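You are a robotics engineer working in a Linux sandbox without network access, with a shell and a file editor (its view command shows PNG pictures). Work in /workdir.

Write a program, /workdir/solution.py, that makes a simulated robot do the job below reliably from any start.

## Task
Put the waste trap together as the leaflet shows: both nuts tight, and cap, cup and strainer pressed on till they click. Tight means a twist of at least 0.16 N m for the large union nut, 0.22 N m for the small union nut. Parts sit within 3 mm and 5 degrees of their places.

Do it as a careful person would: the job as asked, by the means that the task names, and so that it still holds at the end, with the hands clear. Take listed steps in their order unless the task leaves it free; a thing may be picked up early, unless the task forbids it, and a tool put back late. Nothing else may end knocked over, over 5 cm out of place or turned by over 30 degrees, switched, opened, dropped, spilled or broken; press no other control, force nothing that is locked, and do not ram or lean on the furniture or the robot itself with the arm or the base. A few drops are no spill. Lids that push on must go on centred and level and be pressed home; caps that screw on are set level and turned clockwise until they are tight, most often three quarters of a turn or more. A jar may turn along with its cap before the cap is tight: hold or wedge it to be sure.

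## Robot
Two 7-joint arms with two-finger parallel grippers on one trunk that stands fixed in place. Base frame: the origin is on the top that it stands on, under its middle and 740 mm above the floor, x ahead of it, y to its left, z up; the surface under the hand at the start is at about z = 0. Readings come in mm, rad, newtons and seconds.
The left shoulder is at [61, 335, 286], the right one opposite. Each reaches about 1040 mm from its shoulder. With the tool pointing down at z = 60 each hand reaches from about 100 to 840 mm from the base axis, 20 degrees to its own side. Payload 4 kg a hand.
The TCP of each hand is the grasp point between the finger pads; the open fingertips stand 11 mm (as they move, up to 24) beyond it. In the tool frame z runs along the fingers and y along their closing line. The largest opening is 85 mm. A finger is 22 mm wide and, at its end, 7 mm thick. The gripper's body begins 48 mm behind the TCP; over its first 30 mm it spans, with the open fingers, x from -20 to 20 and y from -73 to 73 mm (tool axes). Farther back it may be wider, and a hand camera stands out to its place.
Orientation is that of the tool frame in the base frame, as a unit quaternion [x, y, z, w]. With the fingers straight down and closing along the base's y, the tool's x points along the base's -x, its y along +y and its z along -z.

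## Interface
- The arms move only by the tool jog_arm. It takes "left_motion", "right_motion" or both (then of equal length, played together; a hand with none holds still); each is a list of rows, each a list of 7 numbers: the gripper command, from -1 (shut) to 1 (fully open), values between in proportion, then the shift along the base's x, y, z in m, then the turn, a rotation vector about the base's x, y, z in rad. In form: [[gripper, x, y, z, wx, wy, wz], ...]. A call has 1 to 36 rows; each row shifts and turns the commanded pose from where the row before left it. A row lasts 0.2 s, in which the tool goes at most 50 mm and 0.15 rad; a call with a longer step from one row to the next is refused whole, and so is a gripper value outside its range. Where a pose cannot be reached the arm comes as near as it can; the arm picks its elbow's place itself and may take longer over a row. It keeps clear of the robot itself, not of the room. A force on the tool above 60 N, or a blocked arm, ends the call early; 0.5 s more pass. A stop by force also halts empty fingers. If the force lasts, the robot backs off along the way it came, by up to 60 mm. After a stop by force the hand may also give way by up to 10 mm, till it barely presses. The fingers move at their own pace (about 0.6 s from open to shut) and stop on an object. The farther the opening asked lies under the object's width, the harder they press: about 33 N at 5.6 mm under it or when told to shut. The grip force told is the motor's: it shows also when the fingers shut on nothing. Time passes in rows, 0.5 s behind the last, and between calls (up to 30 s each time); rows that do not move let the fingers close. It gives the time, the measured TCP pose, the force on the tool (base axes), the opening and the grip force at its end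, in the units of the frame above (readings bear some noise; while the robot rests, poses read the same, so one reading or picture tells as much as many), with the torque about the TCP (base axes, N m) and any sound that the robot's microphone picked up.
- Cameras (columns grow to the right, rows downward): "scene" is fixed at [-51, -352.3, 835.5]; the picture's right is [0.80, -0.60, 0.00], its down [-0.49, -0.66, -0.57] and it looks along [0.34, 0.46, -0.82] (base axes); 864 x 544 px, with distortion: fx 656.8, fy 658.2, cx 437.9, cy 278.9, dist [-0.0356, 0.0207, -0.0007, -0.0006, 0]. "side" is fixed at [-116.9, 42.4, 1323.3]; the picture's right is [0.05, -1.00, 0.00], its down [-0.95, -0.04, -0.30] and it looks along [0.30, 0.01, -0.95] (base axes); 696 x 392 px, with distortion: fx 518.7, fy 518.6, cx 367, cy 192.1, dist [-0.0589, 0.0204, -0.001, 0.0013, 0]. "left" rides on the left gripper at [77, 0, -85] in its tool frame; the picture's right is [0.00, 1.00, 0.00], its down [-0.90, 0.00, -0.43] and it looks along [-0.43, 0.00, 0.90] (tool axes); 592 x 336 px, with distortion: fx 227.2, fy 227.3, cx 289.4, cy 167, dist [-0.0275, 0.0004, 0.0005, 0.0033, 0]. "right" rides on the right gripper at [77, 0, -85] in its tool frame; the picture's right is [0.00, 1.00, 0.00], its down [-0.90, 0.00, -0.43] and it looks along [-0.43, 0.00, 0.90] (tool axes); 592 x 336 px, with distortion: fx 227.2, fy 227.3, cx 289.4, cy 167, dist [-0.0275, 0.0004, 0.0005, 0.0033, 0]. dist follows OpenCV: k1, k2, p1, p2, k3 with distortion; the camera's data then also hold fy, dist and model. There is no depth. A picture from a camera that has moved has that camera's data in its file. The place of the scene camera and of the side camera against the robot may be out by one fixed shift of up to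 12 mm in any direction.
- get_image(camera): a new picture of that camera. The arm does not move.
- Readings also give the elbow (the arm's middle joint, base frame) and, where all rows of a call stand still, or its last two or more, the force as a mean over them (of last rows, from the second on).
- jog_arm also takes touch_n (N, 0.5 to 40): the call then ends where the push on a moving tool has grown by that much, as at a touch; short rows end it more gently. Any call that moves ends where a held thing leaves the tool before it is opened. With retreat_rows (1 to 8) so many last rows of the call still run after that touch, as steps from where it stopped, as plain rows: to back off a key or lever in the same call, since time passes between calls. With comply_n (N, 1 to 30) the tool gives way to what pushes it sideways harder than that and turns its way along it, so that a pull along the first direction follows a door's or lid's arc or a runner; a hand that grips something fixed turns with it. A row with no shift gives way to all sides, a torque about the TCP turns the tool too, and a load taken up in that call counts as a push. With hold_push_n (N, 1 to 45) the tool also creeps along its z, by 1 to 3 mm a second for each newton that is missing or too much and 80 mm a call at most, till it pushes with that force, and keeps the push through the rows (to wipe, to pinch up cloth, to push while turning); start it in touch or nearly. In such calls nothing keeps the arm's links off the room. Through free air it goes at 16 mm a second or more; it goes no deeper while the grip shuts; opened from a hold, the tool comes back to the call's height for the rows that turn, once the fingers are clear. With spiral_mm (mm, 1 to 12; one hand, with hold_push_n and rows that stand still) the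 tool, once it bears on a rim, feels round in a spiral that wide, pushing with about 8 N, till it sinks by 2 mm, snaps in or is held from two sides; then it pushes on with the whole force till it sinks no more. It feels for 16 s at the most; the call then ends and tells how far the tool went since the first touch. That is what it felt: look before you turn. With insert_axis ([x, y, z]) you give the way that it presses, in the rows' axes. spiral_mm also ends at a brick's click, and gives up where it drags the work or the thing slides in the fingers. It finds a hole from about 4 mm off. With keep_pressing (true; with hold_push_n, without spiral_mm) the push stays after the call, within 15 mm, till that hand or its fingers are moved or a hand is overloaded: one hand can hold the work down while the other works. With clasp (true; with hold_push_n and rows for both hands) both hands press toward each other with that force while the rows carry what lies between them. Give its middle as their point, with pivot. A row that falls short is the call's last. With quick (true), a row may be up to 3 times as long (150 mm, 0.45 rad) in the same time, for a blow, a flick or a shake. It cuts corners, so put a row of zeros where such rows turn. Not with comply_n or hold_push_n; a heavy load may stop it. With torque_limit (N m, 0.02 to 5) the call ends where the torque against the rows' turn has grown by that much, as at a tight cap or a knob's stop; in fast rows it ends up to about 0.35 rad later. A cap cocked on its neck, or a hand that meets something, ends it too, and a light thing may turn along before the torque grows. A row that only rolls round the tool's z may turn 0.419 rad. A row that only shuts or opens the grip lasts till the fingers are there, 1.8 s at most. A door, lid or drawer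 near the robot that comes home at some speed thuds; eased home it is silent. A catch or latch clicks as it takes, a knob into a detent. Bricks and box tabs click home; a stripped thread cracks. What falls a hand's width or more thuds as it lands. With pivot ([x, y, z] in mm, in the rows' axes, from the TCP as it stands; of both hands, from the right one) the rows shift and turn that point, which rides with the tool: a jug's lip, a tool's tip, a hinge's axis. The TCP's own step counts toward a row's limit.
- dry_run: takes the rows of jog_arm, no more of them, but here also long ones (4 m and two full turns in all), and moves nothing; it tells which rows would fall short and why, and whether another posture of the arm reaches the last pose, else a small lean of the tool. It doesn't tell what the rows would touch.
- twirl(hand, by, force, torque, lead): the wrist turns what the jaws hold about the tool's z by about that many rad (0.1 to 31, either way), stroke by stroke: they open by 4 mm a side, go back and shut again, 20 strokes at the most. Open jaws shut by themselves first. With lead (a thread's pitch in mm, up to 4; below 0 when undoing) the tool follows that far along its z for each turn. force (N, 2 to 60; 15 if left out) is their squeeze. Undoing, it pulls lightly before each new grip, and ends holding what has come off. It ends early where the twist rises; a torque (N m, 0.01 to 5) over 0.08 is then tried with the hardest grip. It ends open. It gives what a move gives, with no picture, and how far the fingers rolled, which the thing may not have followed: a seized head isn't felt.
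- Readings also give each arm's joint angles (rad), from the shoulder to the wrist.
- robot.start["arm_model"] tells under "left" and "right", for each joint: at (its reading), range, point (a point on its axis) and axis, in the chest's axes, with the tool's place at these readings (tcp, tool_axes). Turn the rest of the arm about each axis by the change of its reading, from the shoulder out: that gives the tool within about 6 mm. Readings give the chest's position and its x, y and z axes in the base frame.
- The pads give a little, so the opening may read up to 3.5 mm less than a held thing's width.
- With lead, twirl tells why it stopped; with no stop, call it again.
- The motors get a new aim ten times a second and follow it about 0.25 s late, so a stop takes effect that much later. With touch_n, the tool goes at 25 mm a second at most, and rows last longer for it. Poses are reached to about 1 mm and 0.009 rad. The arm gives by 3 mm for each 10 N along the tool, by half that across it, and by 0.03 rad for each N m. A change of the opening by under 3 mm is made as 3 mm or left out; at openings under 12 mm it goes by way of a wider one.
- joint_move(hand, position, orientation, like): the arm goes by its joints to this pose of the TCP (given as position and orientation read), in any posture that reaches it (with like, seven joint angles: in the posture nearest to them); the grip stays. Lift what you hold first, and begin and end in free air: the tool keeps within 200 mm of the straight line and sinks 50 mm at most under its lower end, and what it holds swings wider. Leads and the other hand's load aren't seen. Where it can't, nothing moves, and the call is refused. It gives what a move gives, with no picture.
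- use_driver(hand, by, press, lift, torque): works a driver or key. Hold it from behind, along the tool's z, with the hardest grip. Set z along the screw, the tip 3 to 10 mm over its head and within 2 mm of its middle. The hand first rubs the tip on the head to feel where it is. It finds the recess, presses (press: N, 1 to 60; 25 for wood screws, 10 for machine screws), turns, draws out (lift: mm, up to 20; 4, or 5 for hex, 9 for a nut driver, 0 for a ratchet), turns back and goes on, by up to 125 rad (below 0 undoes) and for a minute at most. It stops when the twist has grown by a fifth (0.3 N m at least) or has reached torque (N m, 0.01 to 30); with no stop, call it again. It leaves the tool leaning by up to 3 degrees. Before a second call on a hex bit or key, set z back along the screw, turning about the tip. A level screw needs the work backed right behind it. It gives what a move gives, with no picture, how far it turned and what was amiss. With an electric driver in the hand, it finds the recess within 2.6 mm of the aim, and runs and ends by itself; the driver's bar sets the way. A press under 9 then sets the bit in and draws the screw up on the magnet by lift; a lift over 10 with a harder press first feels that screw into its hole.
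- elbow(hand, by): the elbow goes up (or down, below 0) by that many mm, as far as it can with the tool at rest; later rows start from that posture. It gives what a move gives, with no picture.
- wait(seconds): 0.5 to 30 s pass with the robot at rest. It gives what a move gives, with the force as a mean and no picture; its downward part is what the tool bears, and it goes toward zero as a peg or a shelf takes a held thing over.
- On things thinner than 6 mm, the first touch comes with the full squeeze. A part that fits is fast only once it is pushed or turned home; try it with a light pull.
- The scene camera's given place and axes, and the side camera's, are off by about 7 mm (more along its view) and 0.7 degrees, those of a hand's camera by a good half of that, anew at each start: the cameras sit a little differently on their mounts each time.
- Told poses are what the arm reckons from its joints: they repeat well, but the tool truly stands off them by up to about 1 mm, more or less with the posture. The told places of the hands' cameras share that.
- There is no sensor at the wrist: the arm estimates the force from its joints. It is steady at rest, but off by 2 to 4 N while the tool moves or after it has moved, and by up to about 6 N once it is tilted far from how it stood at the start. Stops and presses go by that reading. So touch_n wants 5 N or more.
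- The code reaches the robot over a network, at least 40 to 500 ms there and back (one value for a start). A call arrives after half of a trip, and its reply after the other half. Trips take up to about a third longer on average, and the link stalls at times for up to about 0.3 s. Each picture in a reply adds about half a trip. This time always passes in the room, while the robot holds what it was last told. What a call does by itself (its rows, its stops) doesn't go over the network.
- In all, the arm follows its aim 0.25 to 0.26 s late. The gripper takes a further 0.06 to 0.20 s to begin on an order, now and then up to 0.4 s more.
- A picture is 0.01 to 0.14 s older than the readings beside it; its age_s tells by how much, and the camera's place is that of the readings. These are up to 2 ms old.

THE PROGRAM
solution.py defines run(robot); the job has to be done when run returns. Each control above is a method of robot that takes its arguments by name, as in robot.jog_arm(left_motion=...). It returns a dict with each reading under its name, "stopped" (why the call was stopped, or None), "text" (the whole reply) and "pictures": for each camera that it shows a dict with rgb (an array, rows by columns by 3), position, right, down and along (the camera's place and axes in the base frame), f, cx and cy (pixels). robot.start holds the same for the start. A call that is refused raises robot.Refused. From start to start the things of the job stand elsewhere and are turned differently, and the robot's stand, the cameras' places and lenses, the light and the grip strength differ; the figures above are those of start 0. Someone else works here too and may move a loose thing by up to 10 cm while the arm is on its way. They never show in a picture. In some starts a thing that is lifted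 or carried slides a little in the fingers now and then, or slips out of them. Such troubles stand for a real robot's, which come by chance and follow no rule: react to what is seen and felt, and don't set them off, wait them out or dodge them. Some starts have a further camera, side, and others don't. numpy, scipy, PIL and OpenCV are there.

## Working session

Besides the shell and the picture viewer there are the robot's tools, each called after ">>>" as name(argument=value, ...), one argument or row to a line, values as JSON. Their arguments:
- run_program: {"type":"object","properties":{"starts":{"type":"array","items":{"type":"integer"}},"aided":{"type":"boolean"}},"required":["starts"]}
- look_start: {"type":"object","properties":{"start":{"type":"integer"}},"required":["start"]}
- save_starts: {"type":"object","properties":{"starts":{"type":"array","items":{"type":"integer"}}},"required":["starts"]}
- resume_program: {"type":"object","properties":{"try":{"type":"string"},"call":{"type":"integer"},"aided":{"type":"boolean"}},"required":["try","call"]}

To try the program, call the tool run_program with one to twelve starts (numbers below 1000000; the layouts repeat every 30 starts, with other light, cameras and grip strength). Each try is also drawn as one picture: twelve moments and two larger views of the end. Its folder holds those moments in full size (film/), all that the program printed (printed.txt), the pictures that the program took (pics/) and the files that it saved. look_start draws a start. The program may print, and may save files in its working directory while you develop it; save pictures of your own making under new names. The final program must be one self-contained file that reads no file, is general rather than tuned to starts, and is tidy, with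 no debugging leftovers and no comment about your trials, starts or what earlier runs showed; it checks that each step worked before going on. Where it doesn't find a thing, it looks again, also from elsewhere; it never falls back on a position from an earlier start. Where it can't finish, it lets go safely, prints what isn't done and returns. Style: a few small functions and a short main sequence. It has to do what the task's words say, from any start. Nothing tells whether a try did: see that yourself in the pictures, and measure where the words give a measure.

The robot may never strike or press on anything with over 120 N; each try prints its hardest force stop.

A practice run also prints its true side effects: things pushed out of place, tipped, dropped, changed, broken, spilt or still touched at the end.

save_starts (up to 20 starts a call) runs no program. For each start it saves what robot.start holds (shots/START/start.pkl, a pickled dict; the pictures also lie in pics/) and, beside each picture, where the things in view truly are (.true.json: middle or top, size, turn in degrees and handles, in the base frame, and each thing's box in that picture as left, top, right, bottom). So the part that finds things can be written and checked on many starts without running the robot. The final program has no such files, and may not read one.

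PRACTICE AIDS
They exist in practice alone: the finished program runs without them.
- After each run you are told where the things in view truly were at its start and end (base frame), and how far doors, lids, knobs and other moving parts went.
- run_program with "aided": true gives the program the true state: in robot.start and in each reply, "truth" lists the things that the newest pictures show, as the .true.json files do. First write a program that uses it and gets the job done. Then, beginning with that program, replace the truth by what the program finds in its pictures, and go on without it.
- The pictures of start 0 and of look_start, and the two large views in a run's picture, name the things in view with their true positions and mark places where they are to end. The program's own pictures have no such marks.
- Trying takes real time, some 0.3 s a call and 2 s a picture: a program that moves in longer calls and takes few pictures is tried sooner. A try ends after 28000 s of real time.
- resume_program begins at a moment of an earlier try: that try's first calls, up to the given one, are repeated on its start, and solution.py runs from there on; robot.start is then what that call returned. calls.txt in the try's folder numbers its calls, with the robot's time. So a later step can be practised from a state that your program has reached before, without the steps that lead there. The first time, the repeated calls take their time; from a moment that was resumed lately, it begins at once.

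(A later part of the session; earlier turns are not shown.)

```bash
cd /workdir && ./lgp 044_start93 strainer 120 200; ./lgp 044_start99 strainer 80 200
```

```text
 819.0 > install strainer [call 305]
 819.0 < offset (356.22, -190.00, 0.00)
 819.0 < engaged False
 819.0 > advance strainer True [call 305]
 819.0 > pick_up strainer [call 305]
 819.0 < plan_grasp G(right [ 391.8 -218.5 44.7] slant 0 open 31 span 14.8 h 29 cost 2.1 [ 0.34 0.56 2.16 -0. 0.42 -1.23])
 826.5 . r [ 391.4 -278.1 88.6] f [-1.3 -1.8 0.3] mz -0.22 w 85.0 0.1 
 826.5 view 86 ([393.0, -219.0, 19.0], 0) T[266., 114., 0.] -180.0
 831.1 . r [ 422.3 -236.6 89.4] f [-0.3 -1.5 0.1] mz -0.01 w 85.0 0.1 
 831.1 view 87 ([393.0, -219.0, 19.0], 0) T[266., 114., 0.] -180.0
 831.1 > confirm strainer [call 309]
 831.1 refine v[86, 87] solids 1 <[ 392.1 -217.9 19.5] t0.6> d[0.2 0.6 0.5] rot[-0.5 0.2 -0. ] q 0.46 
 831.1 refine v[86, 87] solids 1 <[ 392. -217.8 19.6] t0.8> d[-0.7 0.9 -1. ] rot[ 3.4 1.7 -0. ] q 0.46 
 831.1 refine v[86, 87] solids 1 <[ 392.4 -218.2 13.8] t168.0> d[-0.2 0.4 -6.8] rot[-6.3 -4. 0.1] q 0.39 
 831.1 refine v[86, 87] solids 1 <[ 391.9 -217.8 19.7] t0.9> d[-0.5 0.7 -0.9] rot[1.4 1.1 0. ] q 0.47 
 831.1 refine v[86, 87] solids 1 <[ 392.8 -219.3 15.1] t173.5> d[ 0.4 -0.8 -5.5] rot[8.7 2.4 0. ] q 0.41 
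 831.1 refine v[86, 87] solids 1 <[ 392.9 -219.2 21.4] t5.8> d[ 0.3 -0.6 1.3] rot[-0.2 -0.5 0. ] q 0.46 
 831.1 refine v[86, 87] solids 1 <[ 392.4 -218.3 13.6] t168.1> d[-0.2 0.3 -6.5] rot[-5.6 -3.5 0.1] q 0.38 
 831.1 refine v[86, 87] solids 1 <[ 392.9 -219.3 15.1] t173.7> d[ 0.8 -1.4 -4.4] rot[ 6.8 0.8 -0.1] q 0.41 
 831.1 < agreement 0.67
 831.1 < plan_grasp G(right [ 392.1 -217.9 44.7] slant 0 open 31 span 14.8 h 29 cost 2.2 [0.34 0.56 2.16 0. 0.42 0.86])
 835.6 . r [ 391.8 -217.6 99.2] f [-0.4 -2. 0.1] mz -0.06 w 30.8 0.1 
 835.6 view 88 ([393.0, -219.0, 19.0], 0) T[266., 114., 0.] -180.0
 835.6 > confirm strainer [call 311]
 835.6 refine v[86, 87, 88] solids 1 <[ 392.1 -218.1 19.1] t0.4> d[ 0. -0.2 0.1] rot[-0.4 0.1 -0. ] q 0.53 
 835.6 < agreement 0.73
 839.2 . r [ 392.3 -217.4 43.8] f [-0.6 -0.9 0.5] mz -0.06 w 30.8 0.0 
 840.5 . r [ 392.1 -217.8 44.2] f [-0.8 -2.3 0.5] mz -0.04 w 14.8 30.1 
 841.8 . r [ 391.9 -217.5 69.6] f [-0.3 -1.5 -2.9] mz -0.15 w 14.8 30.1 
 841.8 > put_on strainer [call 314]
 841.8 > line_up strainer [ 1. 0.3 0. 0.3 -1. 0. 0. 0. -1. ] [call 314]
 846.2 . r [217. 102. 270.7] f [-0.6 -1.6 -1.5] mz 0.05 w 14.8 30.0 
 846.2 view 89 ([218.0, 103.0, 246.0], 1) T[266., 114., 0.] -180.0
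 846.2 refine v[89] solids 1 <[217. 102.7 244.6] t1.2> d[-0.1 0.5 -0.9] rot[-0.3 1.3 0. ] q 0.43 
 846.2 refine v[89] solids 1 <[216.2 102.9 246. ] t2.6> d[-0.8 0.7 0.5] rot[ 0.6 -2.4 -0. ] q 0.53 
 846.2 > track_trap [call 316]
 846.2 refine v[89] solids 16 <[265.1 114.1 0. ] t0.0> d[ 0.2 -0.2 0. ] rot[ 0. 0. -0.2] q 0.38 
 848.4 . r [267.6 113.2 271.2] f [-1.2 -1.4 -0.4] mz 0.1 w 14.8 29.6 
 848.4 > lower strainer [call 317]
 850.5 . r [266.8 113.1 246.7] f [-0.6 -1.6 0.1] mz -0.04 w 14.8 29.7 ["row 7: TOUCH; the commanded pose now lies on the row's line, as far along as the tool go"]
 852.0 . r [266.8 113. 246.4] f [ 0. -0.4 0.3] mz -0.08 w 14.8 29.7 ["row 4: TOUCH; the commanded pose now lies on the row's line, as far along as the tool go"]
 863.4 . r [263.3 113.8 241. ] f [-1.4 -1.9 5.7] mz -0.1 w 14.4 30.0 ['the right tool went since the first touch: [-3.3, 0.9, -5.6]', 'heard: pop', 'row 2: it sank and bears again, or is held from two
 864.7 . r [262.8 114.4 240.8] f [-0.7 -0.5 2.6] mz -0.14 w 14.4 29.4 ["row 2: TOUCH; the commanded pose now lies on the row's line, as far along as the tool go"]
 864.7 ! lower it does not go on
 864.7 ! put_on it does not go on
 864.7 ! advance it does not go on
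 864.7 > recover strainer [call 321]
 865.9 . r [264. 113.8 268.3] f [-1.3 -2. -2.1] mz -0.01 w 14.4 29.7 
 865.9 > set_down strainer [call 322]
 865.9 < plan_parking ([ 343.7 -274.9 43.6], [ 1. -0. -0. 0. -1. 0. -0. -0. -1.], <[ 342. -274. 19.] t0.0>)
 871.3 . r [ 343. -275.2 74.1] f [ 0.2 -1.5 0. ] mz -0.12 w 14.4 29.8 
 874.0 . r [ 344.5 -274.6 44.2] f [-0.3 -2.3 -0.3] mz -0.18 w 14.4 29.7 ["row 9: TOUCH; the commanded pose now lies on the row's line, as far along as the tool go"]
 875.1 . r [ 344.6 -274.6 44.3] f [-0.4 -2.3 0.3] mz -0.17 w 25.4 0.0 
 876.2 . r [ 345.2 -275.1 74.4] f [-0.6 -2.1 0.4] mz -0.06 w 25.4 0.1 
 876.2 < offset (395.68, -190.00, 0.00)
 876.2 < engaged False
 876.2 > advance strainer True [call 326]
 876.2 > pick_up strainer [call 326]
 876.2 < plan_grasp G(left [ 342. -274. 44.7] slant 0 open 31 span 14.8 h 29 cost 3.4 [-1.14 1.12 0.83 0. 1.19 1.48])
 882.4 . r [ 330. -610.3 311. ] f [-0.6 -0.6 0.6] mz 0.0 w 85.0 0.0 
 890.1 . l [ 393.7 -243.3 88.4] f [-0.1 -1.6 0.9] mz 0.15 w 85.0 0.1 
 890.1 view 90 ([348.0, -274.0, 19.0], 0) T[266., 114., 0.] -180.0
 895.5 . l [ 376.9 -274.1 89.3] f [1.2 1.3 0.5] mz 0.07 w 85.0 0.0 
 895.5 view 91 ([348.0, -274.0, 19.0], 0) T[266., 114., 0.] -180.0
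 895.5 > confirm strainer [call 331]
 895.5 refine v[90, 91] solids 1 <[ 347.6 -272. 19.4] t1.6> d[5.6 2. 0.4] rot[ 1.6 -0.4 -0. ] q 0.50 
 895.5 refine v[90, 91] solids 1 <[ 347.6 -272. 19.4] t1.6> d[-0.3 0.5 -0. ] rot[0.5 1.3 0. ] q 0.49 
 895.5 refine v[90, 91] solids 1 <[ 347.9 -271.6 14.6] t173.5> d[-0. 0.9 -4.8] rot[-7.6 2.1 -0.2] q 0.40 
 895.5 refine v[90, 91] solids 1 <[ 347.6 -272. 19.3] t1.5> d[-0.3 0.5 -0. ] rot[0.3 1.7 0. ] q 0.49 
 895.5 refine v[90, 91] solids 1 <[ 347.9 -271.6 14.8] t174.3> d[ 0. 0.9 -4.5] rot[-6.9 2.9 -0.1] q 0.39 
 895.5 refine v[90, 91] solids 1 <[ 347.6 -272. 19.3] t1.5> d[-0.2 0.4 -0.1] rot[0.3 0.8 0. ] q 0.50 
 895.5 refine v[90, 91] solids 1 <[ 347.9 -271.6 14.8] t173.9> d[ 0.1 0.9 -4.7] rot[-7.2 1.5 0. ] q 0.39 
 895.5 refine v[90, 91] solids 1 <[ 347.9 -271.6 14.6] t173.5> d[ 0.3 0.4 -4.7] rot[-8. 1.2 -0. ] q 0.39 
 895.5 < agreement 0.61
 895.5 < plan_grasp G(left [ 347.6 -272. 44.7] slant 0 open 31 span 14.8 h 29 cost 1.6 [-1.13 1.12 0.82 -0. 1.2 -1.13])
 899.9 . l [ 346.9 -272.7 99.7] f [ 0.9 -0.5 0.1] mz 0.09 w 31.2 0.0 
 899.9 view 92 ([348.0, -274.0, 19.0], 0) T[266., 114., 0.] -180.0
 899.9 > confirm strainer [call 333]
 899.9 refine v[90, 91, 92] solids 1 <[ 346.9 -272.2 18.4] t0.7> d[-0.7 -0.2 -0.6] rot[ 0.4 -0.5 0. ] q 0.54 
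 899.9 < agreement 0.74
 903.6 . l [ 347.7 -272.1 44.7] f [ 0.4 -1.3 -1.2] mz 0.18 w 31.2 0.0 
 905.0 . l [ 347.6 -271.9 45.2] f [ 0.8 0.2 -1.6] mz 0.06 w 14.8 29.7 
 906.3 . l [ 347.5 -271.8 69. ] f [ 0.2 -1. -0.3] mz -0.1 w 14.8 29.7 
 906.3 > put_on strainer [call 336]
 906.3 > line_up strainer [ 1. 0.3 0. 0.3 -1. 0. 0. 0. -1. ] [call 336]
 910.9 . l [217.4 101.4 272.7] f [-0.5 -0.1 -1.2] mz 0.09 w 14.8 29.9 
 910.9 view 93 ([217.0, 101.0, 246.0], 0) T[266., 114., 0.] -180.0
 910.9 refine v[93] solids 1 <[216.5 102.5 245.5] t1.6> d[-0.8 1. -1. ] rot[-0.3 1.2 0. ] q 0.52 
 910.9 refine v[93] solids 1 <[215.9 102.3 244.7] t2.1> d[-1.4 0.9 -1.8] rot[-0.5 1.7 0. ] q 0.51 
 910.9 > track_trap [call 338]
 910.9 refine v[93] solids 16 <[266.5 115.2 0. ] t0.0> d[1.4 1.1 0. ] rot[ 0. 0. -0.5] q 0.28 
 910.9 refine v[93] solids 16 <[266. 116. 0.] t0.0> d[0.9 1.8 0. ] rot[0. 0. 6.2] q 0.25 
 910.9 refine v[93] solids 16 <[259.3 112. 0. ] t0.0> d[-5.8 -2.1 0. ] rot[0. 0. 4.3] q 0.18 
 910.9 refine v[93] solids 16 <[266.1 115.6 0. ] t0.0> d[1. 1.5 0. ] rot[ 0. 0. -5.9] q 0.28 
 910.9 refine v[93] solids 16 <[264.7 114.7 0. ] t0.0> d[-0.4 0.6 0. ] rot[ 0. 0. -2.3] q 0.19 
 910.9 refine v[93] solids 16 <[257.5 97.7 0. ] t0.0> d[-5.6 3.4 0. ] rot[0. 0. 3.3] q 0.17 
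 910.9 refine v[93] solids 16 <[262.2 108.7 0. ] t0.0> d[-2.4 4.6 0. ] rot[0. 0. 2.] q 0.21 
 910.9 refine v[93] solids 16 <[271.7 120.5 0. ] t0.0> d[ 7.1 -3.6 0. ] rot[ 0. 0. -2.1] q 0.23 
 910.9 refine v[93] solids 16 <[269. 126.5 0. ] t0.0> d[ 6. -7.5 0. ] rot[ 0. 0. -0.6] q 0.18 
 910.9 refine v[93] solids 16 <[266. 116. 0.] t0.0> d[-0.1 0.3 0. ] rot[0. 0. 0.1] q 0.29 
 917.1 . l [266.9 114.8 273. ] f [-0.5 0.9 0.8] mz 0.1 w 14.8 29.5 
 917.1 > lower strainer [call 339]
 918.6 . l [266.6 114.4 265.9] f [1.1 0.4 2.8] mz 0.18 w 14.8 30.1 ["row 4: TOUCH"]
 920.2 . l [266.7 114.3 265.5] f [-1.1 -1. 1.3] mz 0.13 w 14.8 29.9 ["row 4: TOUCH"]
 937.6 . l [267.8 114.2 264. ] f [0.7 0.2 6.9] mz 0.01 w 14.8 29.9 ['the left tool went since the first touch: [0.7, 0.1, -1.3]']
 938.8 . l [267.8 114.2 264. ] f [ 0.1 -0.3 -1.1] mz 0.05 w 14.8 29.9 ["row 2: TOUCH"]
 938.8 ! lower it does not go on
 938.8 ! put_on it does not go on
 938.8 ! advance it does not go on
 938.8 > recover strainer [call 343]
 939.7 . l [266.8 114. 273.3] f [ 0. 1. -2.3] mz -0.02 w 14.8 30.2 
 939.7 > set_down strainer [call 344]
 939.7 < plan_parking ([ 257.6 -275.1 46.2], [ 1. -0.3 0. -0.3 -1. -0. 0. -0. -1. ], <[ 258. -274. 19.] t0.0>)
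 944.9 . l [ 258.2 -275.1 75.8] f [-1. -0.5 1.5] mz 0.11 w 14.4 29.8 
 948.0 . l [ 257.7 -275.4 43.1] f [ 0. -1. -0.9] mz 0.17 w 14.4 29.0 ["row 10: TOUCH; the commanded pose now lies on the row's line, as far along as the tool go"]
 949.3 . l [ 257.7 -275.4 43.1] f [ 0.1 -1.4 -1.4] mz 0.18 w 24.6 0.0 
 950.5 . l [ 256.8 -274.8 73.1] f [ 0.1 -0.5 -0.4] mz 0.07 w 24.6 0.1 
 950.5 < offset (390.04, -190.00, 0.00)
 950.5 < engaged False
 950.5 > advance strainer True [call 348]
 790.6 > install strainer [call 301]
 790.6 < offset (324.80, -186.43, 0.24)
 790.6 < engaged False
 790.6 > advance strainer True [call 301]
 790.6 > pick_up strainer [call 301]
 790.6 < plan_grasp G(left [ 295.4 -224.5 47.5] slant 14 open 31 span 14.8 h 29 cost 4.0 [-1.22 1.14 0.81 0.1 1.42 0.4 ])
 799.5 . r [ 330.1 -609.7 310.3] f [2.6 1.7 1.7] mz 0.11 w 85.1 0.1 
 801.6 . r [ 329.9 -609.9 310.4] f [ 0.4 0.9 -0.6] mz -0.02 w 85.1 0.0 
 808.6 . l [ 347.4 -188.5 91.8] f [-1.6 0.9 0.6] mz 0.08 w 85.1 0.0 
 808.6 view 88 ([295.0, -219.0, 23.0], 14) T[226.1, 98.4, 0. ] 2.0
 812.8 . l [ 326.6 -235.6 93.3] f [-0.2 -0.6 -0.7] mz -0.16 w 85.1 0.1 
 812.8 view 89 ([295.0, -219.0, 23.0], 14) T[226.1, 98.4, 0. ] 2.0
 812.8 > confirm strainer [call 307]
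 812.8 refine v[88, 89] solids 1 <[ 295.9 -217.5 23.1] t16.6> d[-0. 0.8 0.5] rot[ 2.4 -1.5 -0.3] q 0.49 
 812.8 refine v[88, 89] solids 1 <[ 296.9 -218.3 22.7] t19.8> d[-0. -0.3 -1. ] rot[3.6 3. 1.1] q 0.48 
 812.8 refine v[88, 89] solids 1 <[ 296.4 -216.8 19. ] t160.0> d[-0.5 1.2 -4.6] rot[3.6 0.2 0.2] q 0.34 
 812.8 refine v[88, 89] solids 1 <[ 297.5 -218.8 24.3] t18.2> d[ 0.7 -0.8 0.6] rot[2.5 1. 0.4] q 0.49 
 812.8 refine v[88, 89] solids 1 <[ 297.3 -217.2 19.2] t158.8> d[ 0.4 0.9 -4.5] rot[5.7 3.3 1.2] q 0.34 
 812.8 refine v[88, 89] solids 1 <[ 295.9 -217.4 23.1] t16.5> d[-1.2 0.6 -0.9] rot[ 3. -0.6 0. ] q 0.49 
 812.8 refine v[88, 89] solids 1 <[ 297.1 -217.2 19.2] t158.5> d[ 0.1 0.9 -4.8] rot[8.1 2.3 0.9] q 0.34 
 812.8 refine v[88, 89] solids 1 <[ 296.5 -216.9 19. ] t160.2> d[ 0.6 0.5 -4. ] rot[3.3 0.1 0.1] q 0.34 
 812.8 < agreement 0.63
 812.8 < plan_grasp G(left [ 294.7 -224.7 47.7] slant 17 open 31 span 14.8 h 29 cost 2.5 [-1.24 1.17 0.75 0.14 1.48 0.46])
 819.0 . l [ 292.3 -240.1 100.1] f [-0.3 0. 0.6] mz -0.08 w 30.4 0.0 
 819.0 view 90 ([295.0, -219.0, 23.0], 14) T[226.1, 98.4, 0. ] 2.0
 819.0 > confirm strainer [call 309]
 819.0 refine v[88, 89, 90] solids 1 <[ 296.8 -217.7 22.7] t13.7> d[ 0.9 -0.2 -0.4] rot[-2.6 3. 0.8] q 0.50 
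 819.0 < agreement 0.68
 822.6 . l [ 296.4 -224.1 47.5] f [-1.5 -0.7 0.6] mz -0.14 w 30.4 0.1 
 823.8 . l [ 295.2 -224.8 47.6] f [-1.7 0. 0.4] mz -0.06 w 14.8 43.4 
 825.0 . l [ 296.2 -224.4 72.8] f [-0.6 -0.2 -0.8] mz -0.15 w 14.8 43.6 
 825.0 > put_on strainer [call 312]
 825.0 > line_up strainer [ 0.3 -1. -0. -1. -0.3 -0. -0. 0. -1. ] [call 312]
 829.5 . l [213.6 148.1 271.1] f [ 0.5 0.8 -0.4] mz 0.0 w 14.8 43.5 
 829.5 view 91 ([214.0, 147.0, 246.0], 2) T[226.1, 98.4, 0. ] 2.0
 829.5 refine v[91] solids 1 <[214.5 149.4 244.1] t0.6> d[ 0.8 1.3 -1. ] rot[-0.7 -0.2 -0. ] q 0.46 
 829.5 refine v[91] solids 1 <[215.2 148.6 245.4] t1.0> d[1.5 0.5 0.3] rot[-1.1 -0.3 -0. ] q 0.55 
 829.5 > track_trap [call 314]
 829.5 refine v[91] solids 16 <[227.6 100. 0. ] t0.0> d[1. 0.9 0. ] rot[ 0. 0. -0.2] q 0.47 
 831.4 . l [225.7 98.3 271.8] f [ 1.6 0.9 -1. ] mz -0.06 w 14.8 44.3 
 832.2 . l [226.2 99.4 271.9] f [ 1.4 0.7 -0.6] mz -0.03 w 14.8 44.1 
 832.2 > lower strainer [call 316]
 834.3 . l [225.9 100.1 244.3] f [-0.5 1.7 -0.7] mz -0.05 w 14.8 44.0 ["row 7: TOUCH"]
 835.6 . l [225.8 100.3 243.8] f [-0.2 1.4 -1.1] mz -0.14 w 14.8 44.0 ["row 4: TOUCH"]
 843.9 . l [220.6 99.6 234.8] f [-0.4 1.5 0.2] mz -0.05 w 14.8 43.2 ['the left tool went since the first touch: [-5.4, 0.5, 0.6]', 'heard: pop', 'row 2: it sank and bears again, or is held from two si
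 844.7 . l [220.7 98.7 234.4] f [-0.5 2. 3.6] mz -0.08 w 14.8 43.7 
 846.1 . l [220.6 98.7 234.5] f [-0.1 1.5 0.1] mz -0.13 w 25.3 0.1 ['heard: snap']
 847.1 . l [219.7 99.7 263.2] f [ 0.4 -0.1 -1.1] mz -0.21 w 25.3 0.1 
 847.1 < put_on True
 847.1 > press strainer [call 322]
 848.4 . l [223.3 99.3 281. ] f [ 0.3 0.5 -0.6] mz -0.11 w 0.0 32.7 
 850.2 . l [223.3 99.1 252.5] f [-0.7 2.2 3.2] mz 0.06 w 0.0 33.3 
 852.8 . l [223.5 98.5 251.4] f [-4.2 7.6 32.8] mz -0.01 w 0.0 33.4 ['heard: snap']
 853.8 . l [222.4 99.4 266.5] f [ 0. 0.9 -1.2] mz -0.25 w 0.0 32.5 
 854.6 . l [222.9 99.1 280.7] f [ 1.5 -0.1 -1.2] mz -0.15 w 0.0 32.8 
 854.6 < press True
 854.6 > inspect strainer [call 327]
 856.2 . l [192.2 151.1 268.6] f [ 0. 0.3 -0.2] mz -0.05 w 84.7 0.0 
 856.2 view 92 ([222.0, 96.0, 208.0], 0) T[222. , 95.6, 0. ] -2.0
 859.9 . l [253.4 116.1 269.3] f [-0.2 -0.3 -0.1] mz -0.03 w 84.7 0.1 
 859.9 view 93 ([222.0, 96.0, 208.0], 0) T[222. , 95.6, 0. ] -2.0
 865.0 . l [204.9 68.3 269.5] f [-1.6 0.1 0.6] mz -0.16 w 84.7 0.0 
 865.0 view 94 ([222.0, 96.0, 208.0], 0) T[222. , 95.6, 0. ] -2.0
 865.0 > track_trap [call 333]
 865.0 refine v[92, 93, 94] solids 16 <[224. 97. 0.] t0.0> d[ 1.2 -1.9 0. ] rot[ 0. 0. -4.1] q 0.42 
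 865.0 refine v[92, 93, 94] solids 1 <[223.6 97.7 207.3] t1.1> d[-0.4 0.7 -1.7] rot[1. 0.5 0. ] q 0.46 
 865.0 < offset (0.80, -1.75, 0.02)
 865.0 < seated True
 865.0 < install True
 870.8 . l [329.4 609.8 309.3] f [ 0.2 1. -0.5] mz -0.09 w 84.7 0.1 
 872.8 . l [329.6 610. 310.2] f [-0.6 0. -1.6] mz -0.17 w 84.7 0.1 
```

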